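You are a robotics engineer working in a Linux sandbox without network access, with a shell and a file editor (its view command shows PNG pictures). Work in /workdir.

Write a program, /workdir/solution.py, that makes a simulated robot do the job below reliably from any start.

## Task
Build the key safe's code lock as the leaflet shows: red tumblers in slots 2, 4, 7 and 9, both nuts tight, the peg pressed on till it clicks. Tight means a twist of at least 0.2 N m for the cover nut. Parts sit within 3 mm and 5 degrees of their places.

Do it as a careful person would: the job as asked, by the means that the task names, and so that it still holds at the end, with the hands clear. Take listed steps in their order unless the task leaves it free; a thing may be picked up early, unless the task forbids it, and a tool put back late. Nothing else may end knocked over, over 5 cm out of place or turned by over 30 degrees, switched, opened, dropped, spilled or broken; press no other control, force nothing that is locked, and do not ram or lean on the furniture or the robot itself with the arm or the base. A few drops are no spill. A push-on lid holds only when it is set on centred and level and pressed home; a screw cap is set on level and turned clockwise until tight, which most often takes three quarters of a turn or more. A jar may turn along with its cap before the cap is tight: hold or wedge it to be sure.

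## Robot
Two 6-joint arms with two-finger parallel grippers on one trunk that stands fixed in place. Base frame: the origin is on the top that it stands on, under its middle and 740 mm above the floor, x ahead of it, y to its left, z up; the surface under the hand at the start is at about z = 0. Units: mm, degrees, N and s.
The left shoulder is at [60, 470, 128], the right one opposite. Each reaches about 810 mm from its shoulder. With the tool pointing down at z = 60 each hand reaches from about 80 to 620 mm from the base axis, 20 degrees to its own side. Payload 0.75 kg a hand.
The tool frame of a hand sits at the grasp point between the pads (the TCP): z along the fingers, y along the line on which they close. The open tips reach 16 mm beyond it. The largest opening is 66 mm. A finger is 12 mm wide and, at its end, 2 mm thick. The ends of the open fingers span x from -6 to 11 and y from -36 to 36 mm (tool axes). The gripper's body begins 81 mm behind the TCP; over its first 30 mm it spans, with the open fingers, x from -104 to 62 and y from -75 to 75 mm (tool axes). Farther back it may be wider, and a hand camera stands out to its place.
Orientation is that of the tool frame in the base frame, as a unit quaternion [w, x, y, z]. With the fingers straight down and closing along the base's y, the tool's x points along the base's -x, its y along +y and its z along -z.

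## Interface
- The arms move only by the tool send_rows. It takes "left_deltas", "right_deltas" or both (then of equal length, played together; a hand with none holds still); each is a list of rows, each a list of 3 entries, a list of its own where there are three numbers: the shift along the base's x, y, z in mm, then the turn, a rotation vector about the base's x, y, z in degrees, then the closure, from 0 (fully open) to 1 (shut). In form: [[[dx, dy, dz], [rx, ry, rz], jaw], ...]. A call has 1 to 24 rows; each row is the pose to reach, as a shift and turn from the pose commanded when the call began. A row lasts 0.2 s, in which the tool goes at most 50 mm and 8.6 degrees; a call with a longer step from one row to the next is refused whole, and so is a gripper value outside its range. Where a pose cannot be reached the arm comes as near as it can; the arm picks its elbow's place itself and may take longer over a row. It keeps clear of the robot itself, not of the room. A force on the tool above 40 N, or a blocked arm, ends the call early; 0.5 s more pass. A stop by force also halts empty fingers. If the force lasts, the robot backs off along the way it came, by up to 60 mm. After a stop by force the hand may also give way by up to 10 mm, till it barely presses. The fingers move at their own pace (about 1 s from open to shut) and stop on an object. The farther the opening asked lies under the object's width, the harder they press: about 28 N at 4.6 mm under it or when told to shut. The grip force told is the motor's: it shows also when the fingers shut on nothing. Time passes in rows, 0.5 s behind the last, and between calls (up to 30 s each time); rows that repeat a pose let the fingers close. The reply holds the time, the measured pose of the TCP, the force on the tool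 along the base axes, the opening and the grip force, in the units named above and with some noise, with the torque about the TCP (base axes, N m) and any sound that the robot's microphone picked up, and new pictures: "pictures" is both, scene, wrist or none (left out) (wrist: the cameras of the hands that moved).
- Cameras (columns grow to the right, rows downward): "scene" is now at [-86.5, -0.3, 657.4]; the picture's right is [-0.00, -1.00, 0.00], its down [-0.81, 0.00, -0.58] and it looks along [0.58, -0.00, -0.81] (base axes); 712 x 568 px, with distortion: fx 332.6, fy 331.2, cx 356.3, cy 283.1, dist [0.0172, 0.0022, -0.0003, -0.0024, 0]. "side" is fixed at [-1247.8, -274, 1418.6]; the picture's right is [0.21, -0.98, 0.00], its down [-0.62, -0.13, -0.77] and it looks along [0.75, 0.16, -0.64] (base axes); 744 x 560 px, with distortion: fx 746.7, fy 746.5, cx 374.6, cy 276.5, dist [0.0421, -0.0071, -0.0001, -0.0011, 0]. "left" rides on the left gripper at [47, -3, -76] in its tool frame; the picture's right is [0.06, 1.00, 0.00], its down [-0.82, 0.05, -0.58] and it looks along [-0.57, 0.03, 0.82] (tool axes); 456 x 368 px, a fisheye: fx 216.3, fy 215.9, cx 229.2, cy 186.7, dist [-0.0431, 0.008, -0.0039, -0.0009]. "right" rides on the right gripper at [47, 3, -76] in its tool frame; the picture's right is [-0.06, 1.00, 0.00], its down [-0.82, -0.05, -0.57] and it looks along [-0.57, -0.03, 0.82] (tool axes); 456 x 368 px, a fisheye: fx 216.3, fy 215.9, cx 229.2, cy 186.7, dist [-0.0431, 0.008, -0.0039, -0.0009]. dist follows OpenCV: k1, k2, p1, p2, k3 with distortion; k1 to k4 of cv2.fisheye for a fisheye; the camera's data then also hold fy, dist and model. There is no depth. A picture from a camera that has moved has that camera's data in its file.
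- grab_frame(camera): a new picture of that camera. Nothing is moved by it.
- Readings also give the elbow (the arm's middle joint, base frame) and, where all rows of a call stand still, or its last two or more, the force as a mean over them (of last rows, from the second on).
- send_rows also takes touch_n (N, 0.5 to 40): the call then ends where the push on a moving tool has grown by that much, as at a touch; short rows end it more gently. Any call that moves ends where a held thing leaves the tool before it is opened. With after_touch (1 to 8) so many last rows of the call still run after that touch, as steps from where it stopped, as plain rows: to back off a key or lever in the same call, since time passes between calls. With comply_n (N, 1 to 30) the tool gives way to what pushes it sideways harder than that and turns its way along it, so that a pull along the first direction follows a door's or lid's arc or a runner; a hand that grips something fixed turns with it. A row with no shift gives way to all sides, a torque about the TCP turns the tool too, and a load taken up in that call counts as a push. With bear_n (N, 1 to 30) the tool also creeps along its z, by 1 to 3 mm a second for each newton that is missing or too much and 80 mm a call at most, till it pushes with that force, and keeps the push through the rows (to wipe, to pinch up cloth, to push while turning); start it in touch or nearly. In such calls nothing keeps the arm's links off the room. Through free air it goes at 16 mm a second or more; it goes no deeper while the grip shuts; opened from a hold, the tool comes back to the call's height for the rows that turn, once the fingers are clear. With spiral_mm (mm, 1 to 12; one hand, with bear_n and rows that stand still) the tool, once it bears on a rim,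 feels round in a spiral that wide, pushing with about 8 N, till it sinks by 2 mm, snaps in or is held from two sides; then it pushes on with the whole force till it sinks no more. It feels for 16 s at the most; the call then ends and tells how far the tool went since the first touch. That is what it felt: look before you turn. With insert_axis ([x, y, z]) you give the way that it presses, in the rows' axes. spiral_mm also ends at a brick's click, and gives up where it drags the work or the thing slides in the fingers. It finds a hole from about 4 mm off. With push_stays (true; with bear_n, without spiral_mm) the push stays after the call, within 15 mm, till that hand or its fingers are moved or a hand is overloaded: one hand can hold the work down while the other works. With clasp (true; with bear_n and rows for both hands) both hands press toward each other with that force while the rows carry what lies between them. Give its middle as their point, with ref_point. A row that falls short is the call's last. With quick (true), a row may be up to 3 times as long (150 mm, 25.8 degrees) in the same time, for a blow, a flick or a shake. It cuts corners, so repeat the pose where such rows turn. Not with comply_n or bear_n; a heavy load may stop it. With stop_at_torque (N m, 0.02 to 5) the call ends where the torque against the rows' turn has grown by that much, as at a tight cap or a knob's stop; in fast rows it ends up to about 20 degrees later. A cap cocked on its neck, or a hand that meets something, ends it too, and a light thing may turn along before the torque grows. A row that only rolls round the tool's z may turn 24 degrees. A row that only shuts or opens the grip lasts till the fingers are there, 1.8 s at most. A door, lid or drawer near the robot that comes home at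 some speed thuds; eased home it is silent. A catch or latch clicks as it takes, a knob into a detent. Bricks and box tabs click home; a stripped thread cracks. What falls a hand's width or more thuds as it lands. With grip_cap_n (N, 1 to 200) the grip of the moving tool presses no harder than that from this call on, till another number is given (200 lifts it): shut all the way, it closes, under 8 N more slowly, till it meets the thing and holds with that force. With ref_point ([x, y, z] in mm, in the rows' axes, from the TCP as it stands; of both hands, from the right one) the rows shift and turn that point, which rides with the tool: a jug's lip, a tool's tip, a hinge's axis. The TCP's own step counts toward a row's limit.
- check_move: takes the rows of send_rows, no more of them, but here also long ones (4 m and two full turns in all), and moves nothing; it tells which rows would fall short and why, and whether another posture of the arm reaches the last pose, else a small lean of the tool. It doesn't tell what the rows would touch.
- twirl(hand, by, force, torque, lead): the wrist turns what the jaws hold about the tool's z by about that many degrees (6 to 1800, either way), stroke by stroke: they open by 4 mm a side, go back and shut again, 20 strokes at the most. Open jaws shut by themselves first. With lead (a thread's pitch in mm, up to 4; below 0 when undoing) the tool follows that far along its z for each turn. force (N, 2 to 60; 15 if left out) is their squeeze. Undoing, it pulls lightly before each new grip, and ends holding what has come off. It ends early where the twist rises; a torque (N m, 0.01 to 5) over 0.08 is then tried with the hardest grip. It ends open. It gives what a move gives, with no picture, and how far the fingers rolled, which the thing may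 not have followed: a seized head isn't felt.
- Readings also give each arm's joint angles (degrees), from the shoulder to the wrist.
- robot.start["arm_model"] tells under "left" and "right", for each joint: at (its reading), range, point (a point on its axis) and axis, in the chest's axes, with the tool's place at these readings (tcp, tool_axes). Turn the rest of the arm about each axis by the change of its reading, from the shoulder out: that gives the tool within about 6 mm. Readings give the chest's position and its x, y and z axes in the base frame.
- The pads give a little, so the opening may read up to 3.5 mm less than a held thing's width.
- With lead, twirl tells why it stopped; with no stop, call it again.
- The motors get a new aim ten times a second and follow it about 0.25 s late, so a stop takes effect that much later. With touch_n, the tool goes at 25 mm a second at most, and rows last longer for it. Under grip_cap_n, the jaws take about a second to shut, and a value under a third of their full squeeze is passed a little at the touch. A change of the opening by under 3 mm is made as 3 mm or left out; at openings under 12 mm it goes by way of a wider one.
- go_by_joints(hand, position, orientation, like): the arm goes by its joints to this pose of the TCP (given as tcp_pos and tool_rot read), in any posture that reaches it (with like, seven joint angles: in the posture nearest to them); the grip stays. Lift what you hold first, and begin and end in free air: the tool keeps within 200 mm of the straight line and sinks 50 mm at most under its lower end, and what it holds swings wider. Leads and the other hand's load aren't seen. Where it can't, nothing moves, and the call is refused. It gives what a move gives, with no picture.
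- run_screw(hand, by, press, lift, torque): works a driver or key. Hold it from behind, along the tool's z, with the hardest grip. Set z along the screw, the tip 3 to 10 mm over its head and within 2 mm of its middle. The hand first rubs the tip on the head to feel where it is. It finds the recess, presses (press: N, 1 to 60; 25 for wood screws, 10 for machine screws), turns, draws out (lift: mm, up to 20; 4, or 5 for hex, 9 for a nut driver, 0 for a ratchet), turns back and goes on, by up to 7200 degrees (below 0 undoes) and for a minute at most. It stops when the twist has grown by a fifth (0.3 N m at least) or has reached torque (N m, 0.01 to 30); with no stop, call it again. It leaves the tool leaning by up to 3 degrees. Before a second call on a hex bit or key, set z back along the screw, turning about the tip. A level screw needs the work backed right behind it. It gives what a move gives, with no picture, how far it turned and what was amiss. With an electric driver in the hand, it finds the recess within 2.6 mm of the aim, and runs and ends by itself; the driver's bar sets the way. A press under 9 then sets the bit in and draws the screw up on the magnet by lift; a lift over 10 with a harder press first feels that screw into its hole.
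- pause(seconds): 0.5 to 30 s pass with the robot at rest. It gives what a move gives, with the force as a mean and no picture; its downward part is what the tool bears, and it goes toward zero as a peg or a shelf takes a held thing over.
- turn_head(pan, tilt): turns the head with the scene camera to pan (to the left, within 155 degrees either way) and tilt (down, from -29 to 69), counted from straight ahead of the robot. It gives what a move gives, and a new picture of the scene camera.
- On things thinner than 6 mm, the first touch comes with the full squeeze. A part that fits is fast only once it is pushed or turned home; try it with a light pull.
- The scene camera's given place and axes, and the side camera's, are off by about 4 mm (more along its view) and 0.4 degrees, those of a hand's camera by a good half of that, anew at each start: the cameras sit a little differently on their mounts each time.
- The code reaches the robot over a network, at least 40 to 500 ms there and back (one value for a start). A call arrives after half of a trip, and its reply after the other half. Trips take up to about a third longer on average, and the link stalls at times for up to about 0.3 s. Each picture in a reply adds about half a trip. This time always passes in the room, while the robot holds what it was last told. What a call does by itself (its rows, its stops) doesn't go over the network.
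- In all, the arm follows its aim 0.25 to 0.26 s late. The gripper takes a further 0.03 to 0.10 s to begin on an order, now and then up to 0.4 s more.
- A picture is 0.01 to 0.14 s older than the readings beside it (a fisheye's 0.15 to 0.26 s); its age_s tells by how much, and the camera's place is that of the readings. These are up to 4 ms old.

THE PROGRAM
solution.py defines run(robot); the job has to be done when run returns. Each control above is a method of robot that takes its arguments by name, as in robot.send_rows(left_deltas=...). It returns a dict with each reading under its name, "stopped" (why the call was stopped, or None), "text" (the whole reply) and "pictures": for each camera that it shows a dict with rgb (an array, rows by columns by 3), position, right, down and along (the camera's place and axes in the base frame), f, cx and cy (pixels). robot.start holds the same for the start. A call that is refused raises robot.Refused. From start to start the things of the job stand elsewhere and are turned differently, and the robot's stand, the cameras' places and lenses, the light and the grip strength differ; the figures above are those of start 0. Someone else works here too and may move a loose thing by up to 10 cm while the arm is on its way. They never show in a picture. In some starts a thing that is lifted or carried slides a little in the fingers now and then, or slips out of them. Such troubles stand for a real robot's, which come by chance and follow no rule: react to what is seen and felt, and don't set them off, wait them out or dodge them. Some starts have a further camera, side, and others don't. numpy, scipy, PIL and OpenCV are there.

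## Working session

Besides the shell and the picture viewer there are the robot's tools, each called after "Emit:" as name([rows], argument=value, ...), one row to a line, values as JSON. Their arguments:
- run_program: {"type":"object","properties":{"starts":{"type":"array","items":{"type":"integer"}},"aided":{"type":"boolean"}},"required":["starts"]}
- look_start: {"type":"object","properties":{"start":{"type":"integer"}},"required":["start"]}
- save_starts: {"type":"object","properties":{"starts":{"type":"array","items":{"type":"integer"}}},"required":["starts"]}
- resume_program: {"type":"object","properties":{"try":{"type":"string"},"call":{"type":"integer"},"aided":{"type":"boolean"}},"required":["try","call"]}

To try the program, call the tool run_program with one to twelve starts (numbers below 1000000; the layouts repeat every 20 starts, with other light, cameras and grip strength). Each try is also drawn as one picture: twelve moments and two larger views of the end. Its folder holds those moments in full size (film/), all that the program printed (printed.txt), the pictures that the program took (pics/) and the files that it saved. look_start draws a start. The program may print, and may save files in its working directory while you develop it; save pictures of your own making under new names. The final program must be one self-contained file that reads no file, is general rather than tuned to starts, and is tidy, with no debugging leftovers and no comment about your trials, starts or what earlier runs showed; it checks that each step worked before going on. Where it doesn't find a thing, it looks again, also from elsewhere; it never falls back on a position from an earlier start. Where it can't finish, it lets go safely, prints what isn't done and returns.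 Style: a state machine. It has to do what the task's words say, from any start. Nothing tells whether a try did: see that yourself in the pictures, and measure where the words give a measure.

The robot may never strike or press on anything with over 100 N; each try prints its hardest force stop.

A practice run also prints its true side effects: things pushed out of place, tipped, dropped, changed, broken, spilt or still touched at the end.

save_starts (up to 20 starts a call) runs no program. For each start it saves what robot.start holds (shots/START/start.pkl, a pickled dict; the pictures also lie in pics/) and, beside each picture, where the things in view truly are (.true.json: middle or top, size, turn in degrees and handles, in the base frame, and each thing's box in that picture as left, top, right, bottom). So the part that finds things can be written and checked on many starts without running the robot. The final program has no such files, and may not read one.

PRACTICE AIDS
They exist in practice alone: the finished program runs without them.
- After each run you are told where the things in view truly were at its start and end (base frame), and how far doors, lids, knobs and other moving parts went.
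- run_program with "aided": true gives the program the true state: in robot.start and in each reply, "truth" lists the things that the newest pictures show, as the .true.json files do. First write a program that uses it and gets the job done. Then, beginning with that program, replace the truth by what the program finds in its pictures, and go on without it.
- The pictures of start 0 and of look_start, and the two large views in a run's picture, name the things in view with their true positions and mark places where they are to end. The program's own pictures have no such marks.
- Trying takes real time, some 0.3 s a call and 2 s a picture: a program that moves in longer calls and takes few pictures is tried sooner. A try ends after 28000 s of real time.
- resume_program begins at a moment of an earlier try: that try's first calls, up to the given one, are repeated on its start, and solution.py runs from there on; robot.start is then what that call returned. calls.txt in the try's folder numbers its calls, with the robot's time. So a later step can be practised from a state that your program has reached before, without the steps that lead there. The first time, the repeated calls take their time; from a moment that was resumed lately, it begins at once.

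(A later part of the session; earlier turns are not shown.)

View /workdir/tmp/a.png

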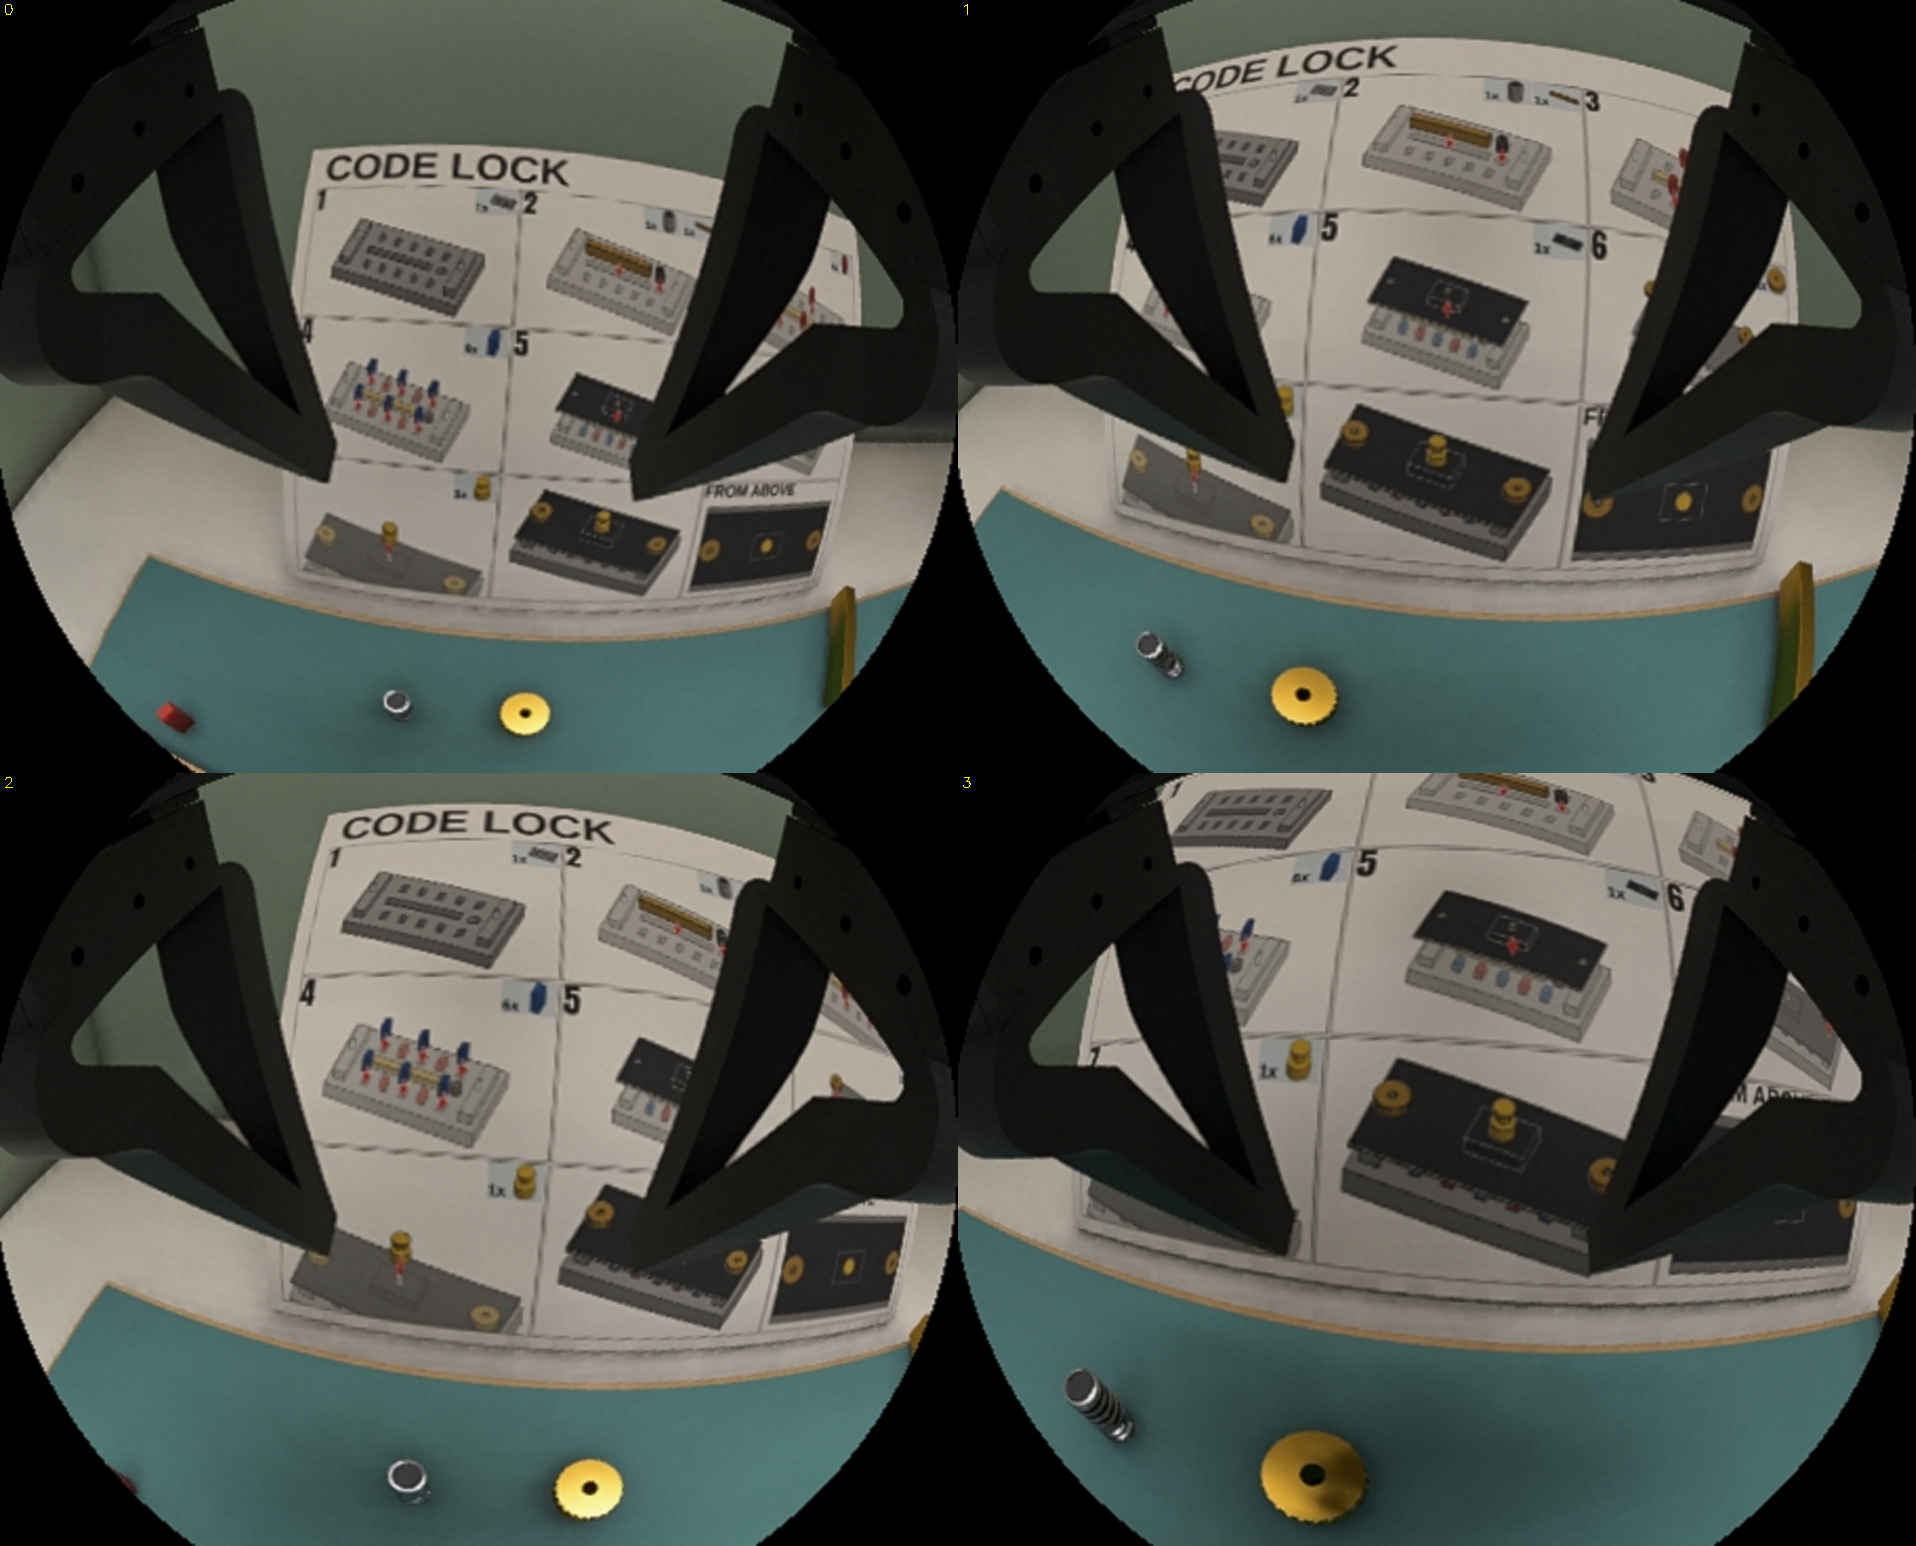

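View /workdir/tmp/b.png

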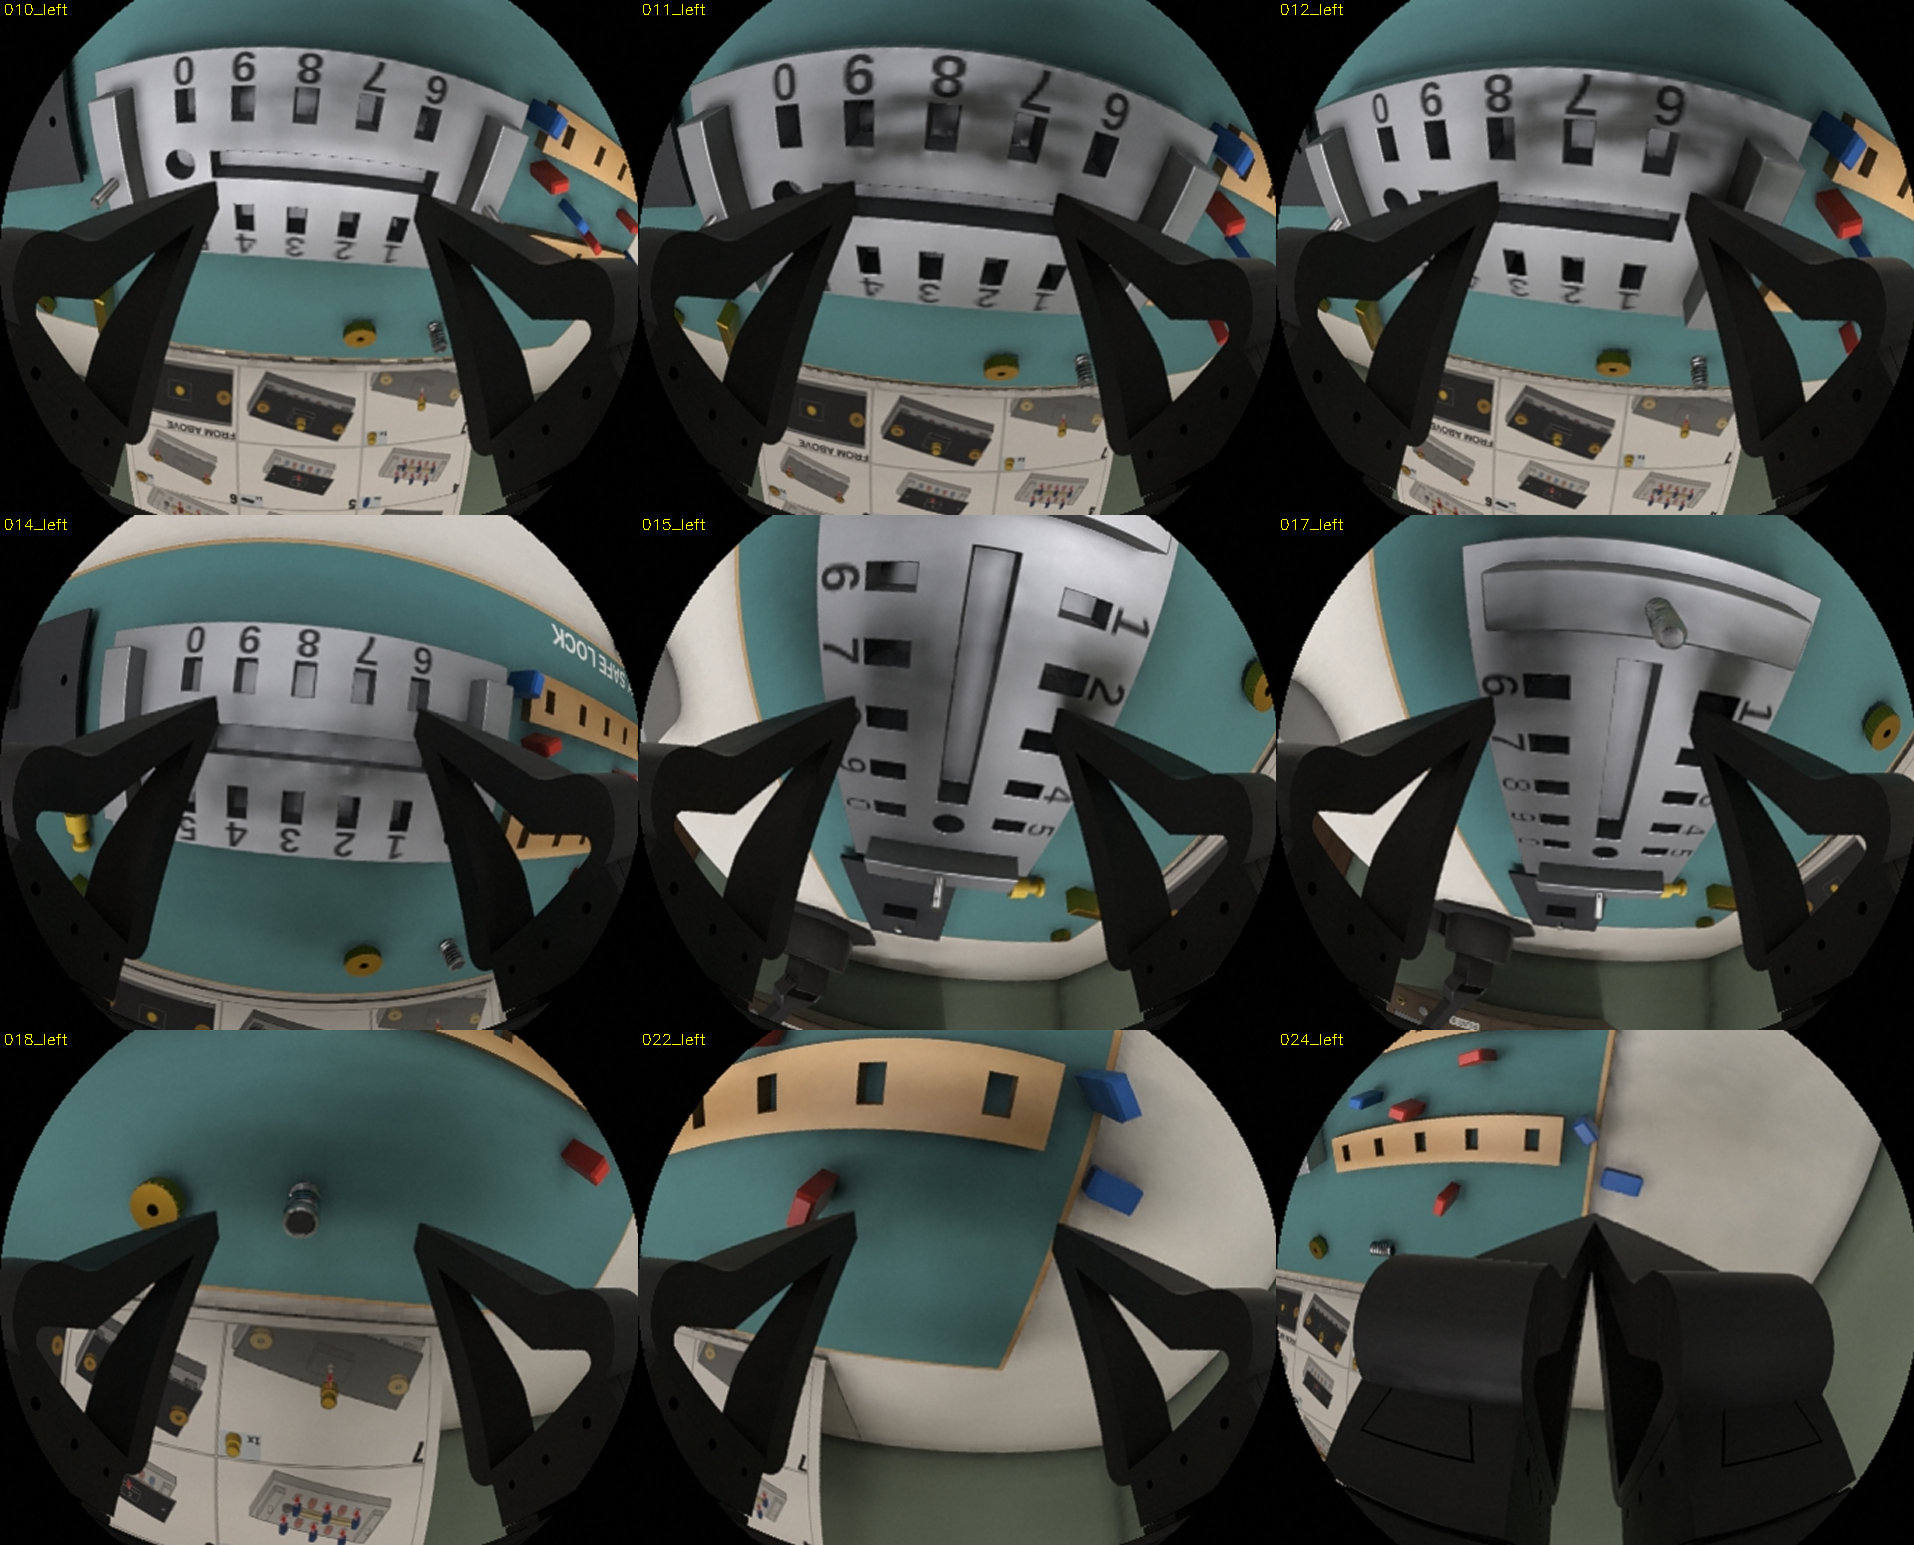

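View /workdir/tmp/c.png

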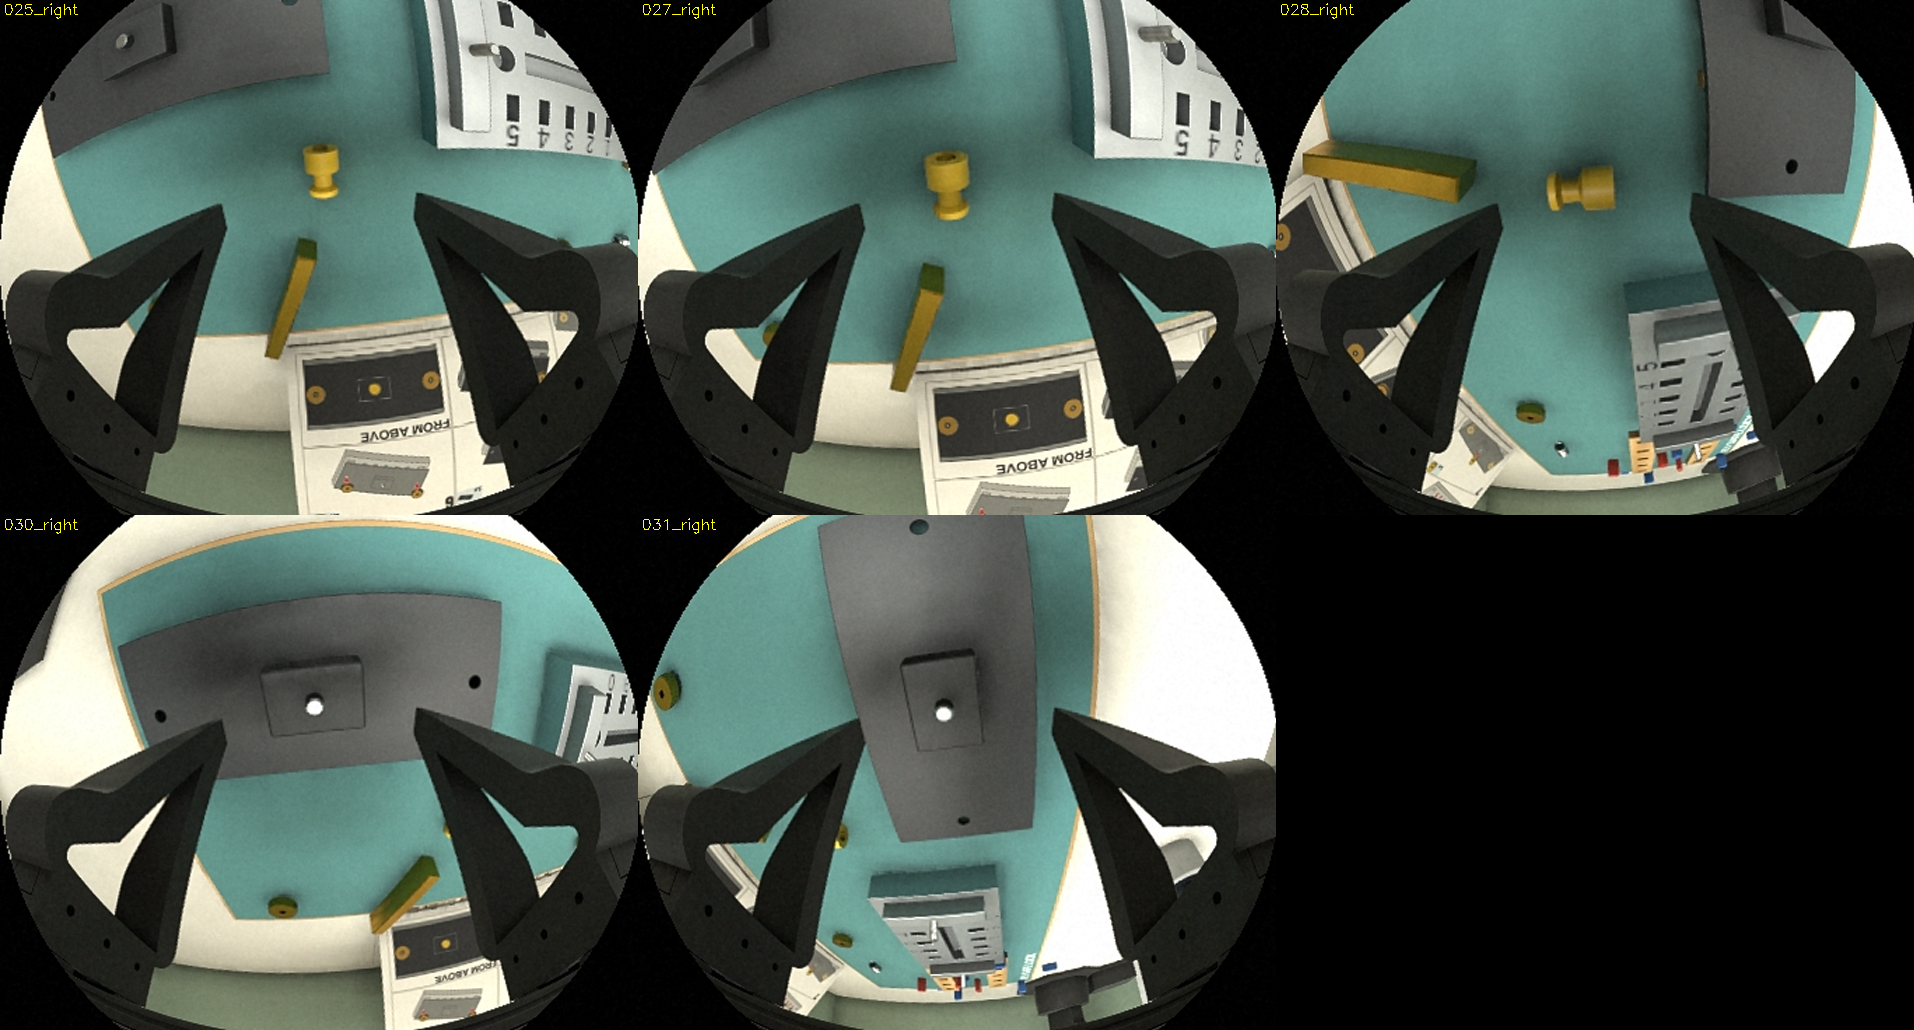

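```bash
cd /workdir; mkdir -p dev; cat > dev/kin0.py <<'EOF'
import numpy as np, pickle, os, sys, time
from scipy.spatial.transform import Rotation as Rot
def q2R(q): return Rot.from_quat([q[1],q[2],q[3],q[0]]).as_matrix()
DOWN=np.diag([-1.,1,-1])
def rot(ax,deg):
    c,s=np.cos(np.radians(deg)),np.sin(np.radians(deg))
    return np.array({'x':[[1,0,0],[0,c,-s],[0,s,c]],'y':[[c,0,s],[0,1,0],[-s,0,c]],'z':[[c,-s,0],[s,c,0],[0,0,1]]}[ax],float)
R0=np.array([[0,0,1],[0,1,0],[-1,0,0.]])
SH={'left':np.array([60,470,128.]),'right':np.array([60,-470,128.])}
UP=np.array([59.55,0,300]);FORE=300.;HAND=199.75
def fk(h,q):
    A=rot('z',q[0]);B=A@rot('y',q[1]);C=B@rot('y',q[2])
    w=SH[h]+B@UP+C[:,0]*FORE
    E=C@rot('x',q[3])@rot('y',q[4])@rot('x',q[5])
    return w+E[:,0]*HAND,E@R0
def ik(h,p,R):
    w=np.array(p)-R[:,2]*HAND-SH[h]
    az=np.degrees(np.arctan2(w[1],w[0]));r=np.hypot(w[0],w[1]);d=np.linalg.norm(w);L=np.linalg.norm(UP)
    a=np.arctan2(w[2],r)+np.arccos((L*L+d*d-FORE**2)/(2*L*d))
    q1=np.degrees(np.arctan2(UP[2],UP[0])-a)
    q2=-np.degrees(np.arctan2(w[2]-L*np.sin(a),r-L*np.cos(a)))-q1
    M=(rot('z',az)@rot('y',q1+q2)).T@R@R0.T
    return np.array([az,q1,q2,*np.degrees([np.arctan2(M[1,0],-M[2,0]),np.arccos(M[0,0]),np.arctan2(M[0,1],M[0,2])])])
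def joints(h,o):
    j=np.array(o[h+'_joint angles']);s=-1 if h=='left' else 1
    return j[[0,1,3,4,5,6]]*[s,1,1,s,1,s]
LOG=[]
class Arm:
    def __init__(s,robot,h):
        s.r=robot;s.h=h;s.p=np.array(robot.start[h+'_tcp_pos']);s.R=q2R(robot.start[h+'_tool_rot']);s.j=0
    def go(s,p,R=None,j=None,step=35,hold=1,tag='',**kw):
        R=s.R if R is None else R
        j=s.j if j is None else j
        q=ik(s.h,p,R)
        if not(np.isfinite(q).all() and q[2]>12 and q[1]<68 and 10<q[4]<122 and abs(q[5])<170 and abs(q[3])<170):
            print('skip',p,q);return None
        d=np.array(p,float)-s.p; rv=Rot.from_matrix(R@s.R.T).as_rotvec(degrees=True)
        n=int(max(1,np.ceil(np.linalg.norm(d)/step),np.ceil(np.linalg.norm(rv)/8)))
        rows=[[(d*min(1,(i+1)/n)).tolist(),(rv*min(1,(i+1)/n)).tolist(),j] for i in range(min(24,n+hold))]
        t=time.time()
        o=s.r.send_rows(**{s.h+'_deltas':rows},**kw)
        s.p=np.array(p,float);s.R=R;s.j=j
        LOG.append(dict(h=s.h,p=s.p,R=s.R,o=o,tag=tag,dt=time.time()-t,n=len(rows)))
        if o['stopped'] or 'reach' in o['text']: print(o['text'])
        return o
EOF
cat dev/kin0.py > solution.py; cat >> solution.py <<'EOF'
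def run(robot):
    t0=time.time();print(t0)
    rng=np.random.default_rng(1)
    L=Arm(robot,'left');R=Arm(robot,'right')
    LOG.append(dict(o=robot.start,tag='start'))
    L.go([250,420,250],DOWN);R.go([250,-420,250],DOWN,pictures='scene',tag='scene')
    for A,s in((L,1),(R,-1)):
        A.go([250,0,150],DOWN,pictures='wrist',tag='pic')
        q0=ik(A.h,[250,0,120],DOWN)
        A.go(*fk(A.h,q0))
        if s==1:
            amp=np.array([.8,.8,1.2,2,2,2])
            for u in list(np.linspace(0,1,6))+list(np.linspace(1,-1,17))[1:]+list(np.linspace(-1,1,17))[1:]:
                A.go(*fk(A.h,q0+amp*u),hold=0,tag='ramp')
            for k in range(20):
                A.go(*fk(A.h,q0+amp*rng.uniform(-1,1,6)),hold=0,tag='rand',**({'pictures':'wrist'} if k<10 else {}))
        for k in range(16):
            yaw=[0,30,60,90,60,20,-20,-60,-90,-110,-80,-50,-20,0,20,0][k]*s
            p=np.array([250,0,135])+rng.uniform(-1,1,3)*[60,90,35]+[0,40*s,0]
            A.go(p,rot('z',yaw)@rot('y',rng.uniform(-20,30))@rot('x',rng.uniform(-10,10))@DOWN,pictures='wrist',tag='pic')
        for p in ([250,220*s,120],[150,300*s,120],[380,300*s,120],[400,100*s,120]):
            A.go(p,DOWN,pictures='wrist',tag='pic')
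        A.go([250,420*s,250],DOWN)
    pickle.dump(LOG,open('log.pkl','wb'))
    print(time.time()-t0)
EOF
```

```text
(no output)
```

Emit:
run_program(starts=[0,1,2,3], aided=true)

```text
start 0: the program ran to its end; ended at 35 s after 12 calls; force stops 0; side effects: none; picture: runs/003_start0/film.png
truly, at the start (base frame, mm): lock slide middle [416.0, -181.0, 24.0], turned -24.0 degrees; return spring middle [397.0, 124.0, 25.0], turned 28.0 degrees; plain tumbler middle [329.0, 371.0, 4.0], turned 177.0 degrees; code tumbler middle [342.0, 250.0, 26.0], turned 65.0 degrees; plain tumbler middle [163.0, 331.0, 26.0], turned -99.0 degrees; code tumbler middle [245.0, 275.0, 26.0], turned -170.0 degrees; plain tumbler middle [259.0, 185.0, 26.0], turned -20.0 degrees; plain tumbler middle [206.0, 121.0, 26.0], turned -105.0 degrees; code tumbler middle [274.0, 224.0, 26.0], turned 156.0 degrees; plain tumbler middle [111.0, 283.0, 7.0], turned 96.0 degrees; code tumbler middle [238.0, 141.0, 26.0], turned -153.0 degrees; plain tumbler middle [289.0, 342.0, 26.0], turned 131.0 degrees; lock cover middle [225.0, -235.0, 33.0], turned -90.0 degrees; cover nut middle [401.0, 56.0, 19.0], turned -105.0 degrees; cover nut middle [418.0, -287.0, 19.0], turned 5.0 degrees; key peg middle [324.0, -144.0, 21.0], turned -3.0 degrees
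truly, at the end (base frame, mm): lock slide middle [416.0, -181.0, 24.0], turned -24.0 degrees; return spring middle [397.0, 124.0, 25.0], turned 28.0 degrees; plain tumbler middle [329.0, 371.0, 4.0], turned 177.0 degrees; code tumbler middle [342.0, 250.0, 26.0], turned 65.0 degrees; plain tumbler middle [163.0, 331.0, 26.0], turned -99.0 degrees; code tumbler middle [245.0, 275.0, 26.0], turned -170.0 degrees; plain tumbler middle [259.0, 185.0, 26.0], turned -20.0 degrees; plain tumbler middle [206.0, 121.0, 26.0], turned -105.0 degrees; code tumbler middle [274.0, 224.0, 26.0], turned 156.0 degrees; plain tumbler middle [111.0, 283.0, 7.0], turned 96.0 degrees; code tumbler middle [238.0, 141.0, 26.0], turned -153.0 degrees; plain tumbler middle [289.0, 342.0, 26.0], turned 131.0 degrees; lock cover middle [225.0, -235.0, 33.0], turned -90.0 degrees; cover nut middle [401.0, 56.0, 19.0], turned -105.0 degrees; cover nut middle [418.0, -287.0, 19.0], turned 5.0 degrees; key peg middle [324.0, -144.0, 21.0], turned -3.0 degrees
28] [ 70.46313919  39.99966723 -37.81429371   8.80063533  89.69774569
 129.92832155]
skip [276.08460713 -80.26365746 109.38937826] [ 68.83465001  23.45025855  -7.77303398 -17.93498911  81.21891487
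  93.68419189]
skip [213.01584601 -33.34502568 131.57272203] [ 60.27199065  31.75831426 -22.97850646  24.93122857  96.54082116
  42.03031219]
skip [285.58553326  -9.11422588 159.15161641] [66.47343166         nan         nan         nan         nan         nan]
skip [204.17262726 -65.15250076 106.55107971] [ 73.81854617  22.20279227  -6.60603209  -7.4344652   82.72619627
 -15.12014712]
skip [221.7207675  -78.10096204 106.84009603] [ 71.4002846   25.90068211 -11.56043469  -8.1391561   90.97242163
 -37.19053961]
skip [ 262.78097088 -123.87179519  130.06249012] [ 64.76985599  17.99783069  -3.98253935 -10.35919868  88.01767285
 -14.63753544]
skip [245.58880435  29.21387569 122.16609095] [ 73.75131435  25.23403423 -12.89819781 -12.66077404  61.54609298
  57.13472015]
skip [ 197.42163224 -113.26144132  167.42272017] [61.72636898 12.3316603  -2.56040577 13.89678773 91.6675366  60.23053682]
skip [205.86146099 -60.38849683 123.74364249] [60.04648202 20.06278891 -4.03644657 23.34237583 80.85121052 74.54079418]
skip [199.84540072  36.82493642 143.56193546] [ 80.28116382  41.13497678 -45.09182292 -15.36972659  99.08104402
  79.48669475]
clock: 29.1
left_tcp_pos: [277.6, 396.9, 252.1]
left_tool_rot: [-0.004, -0.005, 1.0, -0.003]
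left_contact_force: [1.0, -1.9, 0.8]
left_moment: [0.09, 0.08, 0.07]
left_opening: 65.9
left_gripper_force: 0.0
left_joint angles: [18.2, -24.1, 0.0, 109.2, 0.4, 95.3, 18.8]
left_elbow: [-5.2, 491.0, 426.1]
right_tcp_pos: [168.0, -293.4, 109.9]
right_tool_rot: [-0.019, 0.018, 0.999, -0.032]
right_contact_force: [1.0, 0.4, -4.0]
right_moment: [-0.16, 0.0, -0.03]
right_opening: 65.9
right_gripper_force: 0.1
right_joint angles: [58.5, -21.2, 0.0, 134.9, 0.1, 70.6, 60.5]
right_elbow: [32.0, -514.9, 429.0]
right joints allow a turn about the tool's z of: [110.0, -230.0]
the right upper arm leant on something, up to 41 N
chest position: [-0.0, -0.0, 128.1]
chest axes: [[1.0, 0.0, 0.0], [0.0, 1.0, 0.0], [0.0, 0.0, 1.0]]
head pan, tilt: [-0.2, 54.4]
hardest press of base, trunk or arm so far: 68 N
stops so far: 2
stopped in row 5 (right hand): the arm was blocked (upper arm on something outside); the commanded pose is now the measured one
skip [400, -100, 120] [ 47.41950922  30.76157682 -23.94967247   0.          83.18809565
  47.41950922]
30.681314945220947

start 1: the program ran to its end; ended at 30 s after 12 calls; force stops 0; side effects: none; picture: runs/003_start1/film.png
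truly, at the start (base frame, mm): lock slide middle [382.0, 150.0, 24.0], turned 126.0 degrees; return spring middle [340.0, -45.0, 25.0], turned 21.0 degrees; plain tumbler middle [288.0, 382.0, 4.0], turned -82.0 degrees; code tumbler middle [423.0, 257.0, 26.0], turned 51.0 degrees; plain tumbler middle [199.0, 375.0, 4.0], turned -9.0 degrees; code tumbler middle [111.0, 170.0, 14.0], turned -52.0 degrees; plain tumbler middle [270.0, 272.0, 26.0], turned 91.0 degrees; plain tumbler middle [153.0, 255.0, 26.0], turned -63.0 degrees; code tumbler middle [348.0, 341.0, 26.0], turned -142.0 degrees; plain tumbler middle [146.0, 85.0, 26.0], turned -72.0 degrees; code tumbler middle [124.0, 1.0, 7.0], turned 80.0 degrees; plain tumbler middle [264.0, 303.0, 26.0], turned -88.0 degrees; lock cover middle [225.0, -235.0, 33.0], turned -90.0 degrees; cover nut middle [351.0, 72.0, 19.0], turned 105.0 degrees; cover nut middle [314.0, -276.0, 19.0], turned -16.0 degrees; key peg middle [362.0, -267.0, 21.0], turned 1.0 degrees
truly, at the end (base frame, mm): lock slide middle [382.0, 150.0, 24.0], turned 126.0 degrees; return spring middle [340.0, -45.0, 25.0], turned 21.0 degrees; plain tumbler middle [288.0, 382.0, 4.0], turned -82.0 degrees; code tumbler middle [423.0, 257.0, 26.0], turned 51.0 degrees; plain tumbler middle [199.0, 375.0, 4.0], turned -9.0 degrees; code tumbler middle [111.0, 170.0, 14.0], turned -52.0 degrees; plain tumbler middle [270.0, 272.0, 26.0], turned 91.0 degrees; plain tumbler middle [153.0, 255.0, 26.0], turned -63.0 degrees; code tumbler middle [348.0, 341.0, 26.0], turned -142.0 degrees; plain tumbler middle [146.0, 85.0, 26.0], turned -72.0 degrees; code tumbler middle [124.0, 1.0, 7.0], turned 80.0 degrees; plain tumbler middle [264.0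, 303.0, 26.0], turned -88.0 degrees; lock cover middle [225.0, -235.0, 33.0], turned -90.0 degrees; cover nut middle [351.0, 72.0, 19.0], turned 105.0 degrees; cover nut middle [314.0, -276.0, 19.0], turned -16.0 degrees; key peg middle [362.0, -267.0, 21.0], turned 1.0 degrees
0.46313919  39.99966723 -37.81429371   8.80063533  89.69774569
 129.92832155]
skip [276.08460713 -80.26365746 109.38937826] [ 68.83465001  23.45025855  -7.77303398 -17.93498911  81.21891487
  93.68419189]
skip [213.01584601 -33.34502568 131.57272203] [ 60.27199065  31.75831426 -22.97850646  24.93122857  96.54082116
  42.03031219]
skip [285.58553326  -9.11422588 159.15161641] [66.47343166         nan         nan         nan         nan         nan]
skip [204.17262726 -65.15250076 106.55107971] [ 73.81854617  22.20279227  -6.60603209  -7.4344652   82.72619627
 -15.12014712]
skip [221.7207675  -78.10096204 106.84009603] [ 71.4002846   25.90068211 -11.56043469  -8.1391561   90.97242163
 -37.19053961]
skip [ 262.78097088 -123.87179519  130.06249012] [ 64.76985599  17.99783069  -3.98253935 -10.35919868  88.01767285
 -14.63753544]
skip [245.58880435  29.21387569 122.16609095] [ 73.75131435  25.23403423 -12.89819781 -12.66077404  61.54609298
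  57.13472015]
skip [ 197.42163224 -113.26144132  167.42272017] [61.72636898 12.3316603  -2.56040577 13.89678773 91.6675366  60.23053682]
skip [205.86146099 -60.38849683 123.74364249] [60.04648202 20.06278891 -4.03644657 23.34237583 80.85121052 74.54079418]
skip [199.84540072  36.82493642 143.56193546] [ 80.28116382  41.13497678 -45.09182292 -15.36972659  99.08104402
  79.48669475]
clock: 25.5
left_tcp_pos: [275.5, 396.4, 250.9]
left_tool_rot: [-0.007, -0.003, 1.0, -0.002]
left_contact_force: [-1.2, -0.9, -1.0]
left_moment: [0.0, -0.07, 0.09]
left_opening: 66.1
left_gripper_force: 0.1
left_joint angles: [18.4, -24.2, 0.0, 109.5, 0.5, 95.5, 18.8]
left_elbow: [-5.1, 491.9, 426.0]
right_tcp_pos: [168.0, -293.2, 109.9]
right_tool_rot: [-0.018, 0.019, 0.999, -0.035]
right_contact_force: [2.0, 0.6, -4.7]
right_moment: [0.08, 0.02, -0.05]
right_opening: 66.1
right_gripper_force: 0.2
right_joint angles: [58.8, -20.9, 0.0, 134.6, -0.1, 70.8, 60.9]
right_elbow: [33.0, -514.0, 430.0]
right joints allow a turn about the tool's z of: [110.0, -230.0]
the right upper arm leant on something, up to 42 N
chest position: [0.1, 0.1, 128.2]
chest axes: [[1.0, 0.0, 0.0001], [0.0, 1.0, 0.0], [-0.0001, 0.0, 1.0]]
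head pan, tilt: [9.2, 52.8]
hardest press of base, trunk or arm so far: 49 N
stops so far: 2
stopped in row 5 (right hand): the arm was blocked (upper arm on something outside); the commanded pose is now the measured one
skip [400, -100, 120] [ 47.41950922  30.76157682 -23.94967247   0.          83.18809565
  47.41950922]
30.069259881973267

start 2: the program ran to its end; ended at 30 s after 12 calls; force stops 0; side effects: none; picture: runs/003_start2/film.png
truly, at the start (base frame, mm): lock slide middle [441.0, -54.0, 24.0], turned 72.0 degrees; return spring middle [373.0, 162.0, 25.0], turned -113.0 degrees; plain tumbler middle [259.0, 267.0, 26.0], turned -180.0 degrees; code tumbler middle [397.0, 239.0, 26.0], turned -178.0 degrees; plain tumbler middle [191.0, 344.0, 26.0], turned 134.0 degrees; code tumbler middle [142.0, 125.0, 26.0], turned 51.0 degrees; plain tumbler middle [324.0, 152.0, 26.0], turned -85.0 degrees; plain tumbler middle [173.0, 13.0, 26.0], turned -75.0 degrees; code tumbler middle [360.0, 227.0, 26.0], turned 21.0 degrees; plain tumbler middle [202.0, 119.0, 26.0], turned -4.0 degrees; code tumbler middle [162.0, 272.0, 26.0], turned -51.0 degrees; plain tumbler middle [348.0, 273.0, 26.0], turned 68.0 degrees; lock cover middle [225.0, -235.0, 33.0], turned -90.0 degrees; cover nut middle [336.0, 39.0, 19.0], turned 106.0 degrees; cover nut middle [390.0, -272.0, 19.0], turned -97.0 degrees; key peg middle [303.0, -125.0, 21.0], turned 2.0 degrees
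truly, at the end (base frame, mm): lock slide middle [441.0, -54.0, 24.0], turned 72.0 degrees; return spring middle [373.0, 162.0, 25.0], turned -113.0 degrees; plain tumbler middle [259.0, 267.0, 26.0], turned -180.0 degrees; code tumbler middle [397.0, 239.0, 26.0], turned -178.0 degrees; plain tumbler middle [191.0, 344.0, 26.0], turned 134.0 degrees; code tumbler middle [142.0, 125.0, 26.0], turned 51.0 degrees; plain tumbler middle [324.0, 152.0, 26.0], turned -85.0 degrees; plain tumbler middle [173.0, 13.0, 26.0], turned -75.0 degrees; code tumbler middle [360.0, 227.0, 26.0], turned 21.0 degrees; plain tumbler middle [202.0, 119.0, 26.0], turned -4.0 degrees; code tumbler middle [162.0, 272.0, 26.0], turned -51.0 degrees; plain tumbler middle [348.0, 273.0, 26.0], turned 68.0 degrees; lock cover middle [225.0, -235.0, 33.0], turned -90.0 degrees; cover nut middle [336.0, 39.0, 19.0], turned 106.0 degrees; cover nut middle [390.0, -272.0, 19.0], turned -97.0 degrees; key peg middle [303.0, -125.0, 21.0], turned 2.0 degrees
313919  39.99966723 -37.81429371   8.80063533  89.69774569
 129.92832155]
skip [276.08460713 -80.26365746 109.38937826] [ 68.83465001  23.45025855  -7.77303398 -17.93498911  81.21891487
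  93.68419189]
skip [213.01584601 -33.34502568 131.57272203] [ 60.27199065  31.75831426 -22.97850646  24.93122857  96.54082116
  42.03031219]
skip [285.58553326  -9.11422588 159.15161641] [66.47343166         nan         nan         nan         nan         nan]
skip [204.17262726 -65.15250076 106.55107971] [ 73.81854617  22.20279227  -6.60603209  -7.4344652   82.72619627
 -15.12014712]
skip [221.7207675  -78.10096204 106.84009603] [ 71.4002846   25.90068211 -11.56043469  -8.1391561   90.97242163
 -37.19053961]
skip [ 262.78097088 -123.87179519  130.06249012] [ 64.76985599  17.99783069  -3.98253935 -10.35919868  88.01767285
 -14.63753544]
skip [245.58880435  29.21387569 122.16609095] [ 73.75131435  25.23403423 -12.89819781 -12.66077404  61.54609298
  57.13472015]
skip [ 197.42163224 -113.26144132  167.42272017] [61.72636898 12.3316603  -2.56040577 13.89678773 91.6675366  60.23053682]
skip [205.86146099 -60.38849683 123.74364249] [60.04648202 20.06278891 -4.03644657 23.34237583 80.85121052 74.54079418]
skip [199.84540072  36.82493642 143.56193546] [ 80.28116382  41.13497678 -45.09182292 -15.36972659  99.08104402
  79.48669475]
clock: 25.4
left_tcp_pos: [282.7, 395.1, 252.4]
left_tool_rot: [-0.003, -0.005, 1.0, -0.003]
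left_contact_force: [-0.4, 1.1, -0.8]
left_moment: [-0.01, -0.01, -0.08]
left_opening: 66.1
left_gripper_force: 0.0
left_joint angles: [18.3, -23.2, 0.0, 108.4, 0.4, 95.0, 18.9]
left_elbow: [-0.1, 489.8, 427.0]
right_tcp_pos: [160.7, -298.4, 111.0]
right_tool_rot: [-0.016, 0.016, 0.999, -0.037]
right_contact_force: [2.5, 0.4, -4.1]
right_moment: [-0.07, 0.06, -0.13]
right_opening: 66.1
right_gripper_force: 0.2
right_joint angles: [60.0, -22.6, 0.0, 135.7, -0.4, 71.6, 61.9]
right_elbow: [30.0, -522.1, 428.0]
right joints allow a turn about the tool's z of: [110.0, -230.0]
the right upper arm leant on something, up to 40 N
chest position: [-0.2, 0.3, 128.1]
chest axes: [[1.0, 0.0, 0.0001], [0.0, 1.0, 0.0], [-0.0001, 0.0, 1.0]]
head pan, tilt: [3.3, 61.0]
hardest press of base, trunk or arm so far: 54 N
stops so far: 2
stopped in row 5 (right hand): the arm was blocked (upper arm on something outside); the commanded pose is now the measured one
skip [400, -100, 120] [ 47.41950922  30.76157682 -23.94967247   0.          83.18809565
  47.41950922]
27.092253923416138

start 3: the program ran to its end; ended at 29 s after 12 calls; force stops 0; side effects: none; picture: runs/003_start3/film.png
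truly, at the start (base frame, mm): lock slide middle [427.0, -22.0, 24.0], turned 51.0 degrees; return spring middle [393.0, -197.0, 25.0], turned -128.0 degrees; plain tumbler middle [341.0, 297.0, 26.0], turned 152.0 degrees; code tumbler middle [403.0, 380.0, 4.0], turned 7.0 degrees; plain tumbler middle [145.0, -62.0, 26.0], turned -93.0 degrees; code tumbler middle [169.0, 179.0, 26.0], turned 41.0 degrees; plain tumbler middle [323.0, 358.0, 14.0], turned 13.0 degrees; plain tumbler middle [122.0, 218.0, 4.0], turned -103.0 degrees; code tumbler middle [250.0, 216.0, 26.0], turned 58.0 degrees; plain tumbler middle [115.0, 14.0, 14.0], turned 159.0 degrees; code tumbler middle [154.0, 258.0, 26.0], turned 19.0 degrees; plain tumbler middle [252.0, 183.0, 26.0], turned -159.0 degrees; lock cover middle [225.0, -235.0, 33.0], turned -90.0 degrees; cover nut middle [410.0, -125.0, 19.0], turned -117.0 degrees; cover nut middle [381.0, -304.0, 19.0], turned 13.0 degrees; key peg middle [329.0, -360.0, 13.0], turned -103.0 degrees
truly, at the end (base frame, mm): lock slide middle [427.0, -22.0, 24.0], turned 51.0 degrees; return spring middle [393.0, -197.0, 25.0], turned -128.0 degrees; plain tumbler middle [341.0, 297.0, 26.0], turned 152.0 degrees; code tumbler middle [403.0, 380.0, 4.0], turned 7.0 degrees; plain tumbler middle [145.0, -62.0, 26.0], turned -93.0 degrees; code tumbler middle [169.0, 179.0, 26.0], turned 41.0 degrees; plain tumbler middle [323.0, 358.0, 14.0], turned 13.0 degrees; plain tumbler middle [122.0, 218.0, 4.0], turned -103.0 degrees; code tumbler middle [250.0, 216.0, 26.0], turned 58.0 degrees; plain tumbler middle [115.0, 14.0, 14.0], turned 159.0 degrees; code tumbler middle [154.0, 258.0, 26.0], turned 19.0 degrees; plain tumbler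 middle [252.0, 183.0, 26.0], turned -159.0 degrees; lock cover middle [225.0, -235.0, 33.0], turned -90.0 degrees; cover nut middle [410.0, -125.0, 19.0], turned -117.0 degrees; cover nut middle [381.0, -304.0, 19.0], turned 13.0 degrees; key peg middle [329.0, -360.0, 13.0], turned -103.0 degrees
919  39.99966723 -37.81429371   8.80063533  89.69774569
 129.92832155]
skip [276.08460713 -80.26365746 109.38937826] [ 68.83465001  23.45025855  -7.77303398 -17.93498911  81.21891487
  93.68419189]
skip [213.01584601 -33.34502568 131.57272203] [ 60.27199065  31.75831426 -22.97850646  24.93122857  96.54082116
  42.03031219]
skip [285.58553326  -9.11422588 159.15161641] [66.47343166         nan         nan         nan         nan         nan]
skip [204.17262726 -65.15250076 106.55107971] [ 73.81854617  22.20279227  -6.60603209  -7.4344652   82.72619627
 -15.12014712]
skip [221.7207675  -78.10096204 106.84009603] [ 71.4002846   25.90068211 -11.56043469  -8.1391561   90.97242163
 -37.19053961]
skip [ 262.78097088 -123.87179519  130.06249012] [ 64.76985599  17.99783069  -3.98253935 -10.35919868  88.01767285
 -14.63753544]
skip [245.58880435  29.21387569 122.16609095] [ 73.75131435  25.23403423 -12.89819781 -12.66077404  61.54609298
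  57.13472015]
skip [ 197.42163224 -113.26144132  167.42272017] [61.72636898 12.3316603  -2.56040577 13.89678773 91.6675366  60.23053682]
skip [205.86146099 -60.38849683 123.74364249] [60.04648202 20.06278891 -4.03644657 23.34237583 80.85121052 74.54079418]
skip [199.84540072  36.82493642 143.56193546] [ 80.28116382  41.13497678 -45.09182292 -15.36972659  99.08104402
  79.48669475]
clock: 24.5
left_tcp_pos: [276.1, 398.0, 252.8]
left_tool_rot: [-0.004, -0.004, 1.0, -0.003]
left_contact_force: [1.0, -1.0, 0.6]
left_moment: [0.08, 0.08, 0.09]
left_opening: 66.0
left_gripper_force: 0.1
left_joint angles: [18.0, -24.4, 0.0, 109.3, 0.5, 95.5, 18.5]
left_elbow: [-6.1, 491.9, 426.0]
right_tcp_pos: [161.9, -297.9, 111.1]
right_tool_rot: [-0.017, 0.016, 0.999, -0.035]
right_contact_force: [3.1, -0.3, -4.2]
right_moment: [-0.04, 0.1, -0.02]
right_opening: 66.0
right_gripper_force: 0.0
right_joint angles: [59.6, -22.6, 0.0, 135.7, -0.2, 71.3, 61.4]
right_elbow: [28.9, -522.2, 427.9]
right joints allow a turn about the tool's z of: [110.0, -230.0]
the right upper arm leant on something, up to 40 N
chest position: [0.1, -0.4, 127.9]
chest axes: [[1.0, 0.0, 0.0001], [0.0, 1.0, -0.0001], [-0.0001, 0.0001, 1.0]]
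head pan, tilt: [1.3, 60.5]
hardest press of base, trunk or arm so far: 50 N
stops so far: 2
stopped in row 5 (right hand): the arm was blocked (upper arm on something outside); the commanded pose is now the measured one
skip [400, -100, 120] [ 47.41950922  30.76157682 -23.94967247   0.          83.18809565
  47.41950922]
26.585726976394653
```

```bash
cd /workdir; for s in 0 1 2 3; do head -1 runs/003_start$s/printed.txt; done; grep -v skip runs/003_start0/printed.txt | grep -E "left_joint|left_tcp_pos|leant|stopped|elbow" | head; ls runs/003_start0/film; cat runs/003_start0/calls.txt
```

```text
1798964134.1080644
1798964133.0324004
1798964133.7891154
1798964134.7351031
left_tcp_pos: [174.4, 282.6, 120.0]
left_joint angles: [58.5, -22.1, 0.0, 133.3, 0.1, 69.5, 59.5]
left_elbow: [30.2, 519.1, 427.9]
right_elbow: [-37.8, -493.8, 416.9]
the left upper arm leant on something, up to 70 N
stopped in row 5 (left hand): the arm was blocked (upper arm on something outside); the commanded pose is now the measured one
left_tcp_pos: [277.6, 396.9, 252.1]
left_joint angles: [18.2, -24.1, 0.0, 109.2, 0.4, 95.3, 18.8]
left_elbow: [-5.2, 491.0, 426.1]
right_elbow: [32.0, -514.9, 429.0]
00_0s.png
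01_6s.png
02_6s.png
03_13s.png
04_13s.png
05_19s.png
06_19s.png
07_27s.png
08_27s.png
09_35s.png
10_35s.png
11_35s.png
1 2.5 s send_rows
2 5.5 s send_rows
3 8.3 s send_rows
4 10.3 s send_rows
5 13.0 s send_rows
6 15.7 s send_rows
7 19.2 s send_rows
8 24.2 s send_rows
9 27.0 s send_rows
10 29.1 s send_rows
11 31.8 s send_rows
12 34.5 s send_rows
```

View /workdir/runs/003_start0/film.png

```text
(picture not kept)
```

```bash
cd /workdir; sed -i 's/q\[2\]>12/q[2]>-76/; s/if o\[.stopped.\] or .reach. in o\[.text.\]: print(o\[.text.\])/extra(o)/' dev/kin0.py; cat >> dev/kin0.py <<'EOF'
def extra(o):
    x=[l for l in o['text'].split('\n') if not l.startswith(('clock','left_','right_','chest','head pan','left joints allow','right joints allow','stops so far','hardest press'))]
    if x: print('   >>',' | '.join(x))
EOF
sed -n '/^def run/,$p' solution.py > dev/exp_ident.py
cat dev/kin0.py > solution.py; cat >> solution.py <<'EOF'
def run(robot):
    L=Arm(robot,'left')
    for az in (-60,-80,-20):
        u=rot('z',az)[:,0]
        L.go(np.array([60,470,120])+u*300,rot('z',az)@DOWN)
        for r in range(260,100,-15):
            o=L.go(np.array([60,470,100])+u*r,step=8)
            if o is None: break
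            print(az,r,o['left_tcp_pos'],o['left_joint angles'],o['left_contact_force'])
            if o['stopped']:
                L.p=np.array(o['left_tcp_pos']);L.R=q2R(o['left_tool_rot'])
            if o['stopped'] or 'leant' in o['text']: break
        robot.grab_frame(camera='side');robot.grab_frame(camera='scene')
        L.go(np.array([60,470,120])+u*300,rot('z',az)@DOWN)
EOF
```

```text
(no output)
```

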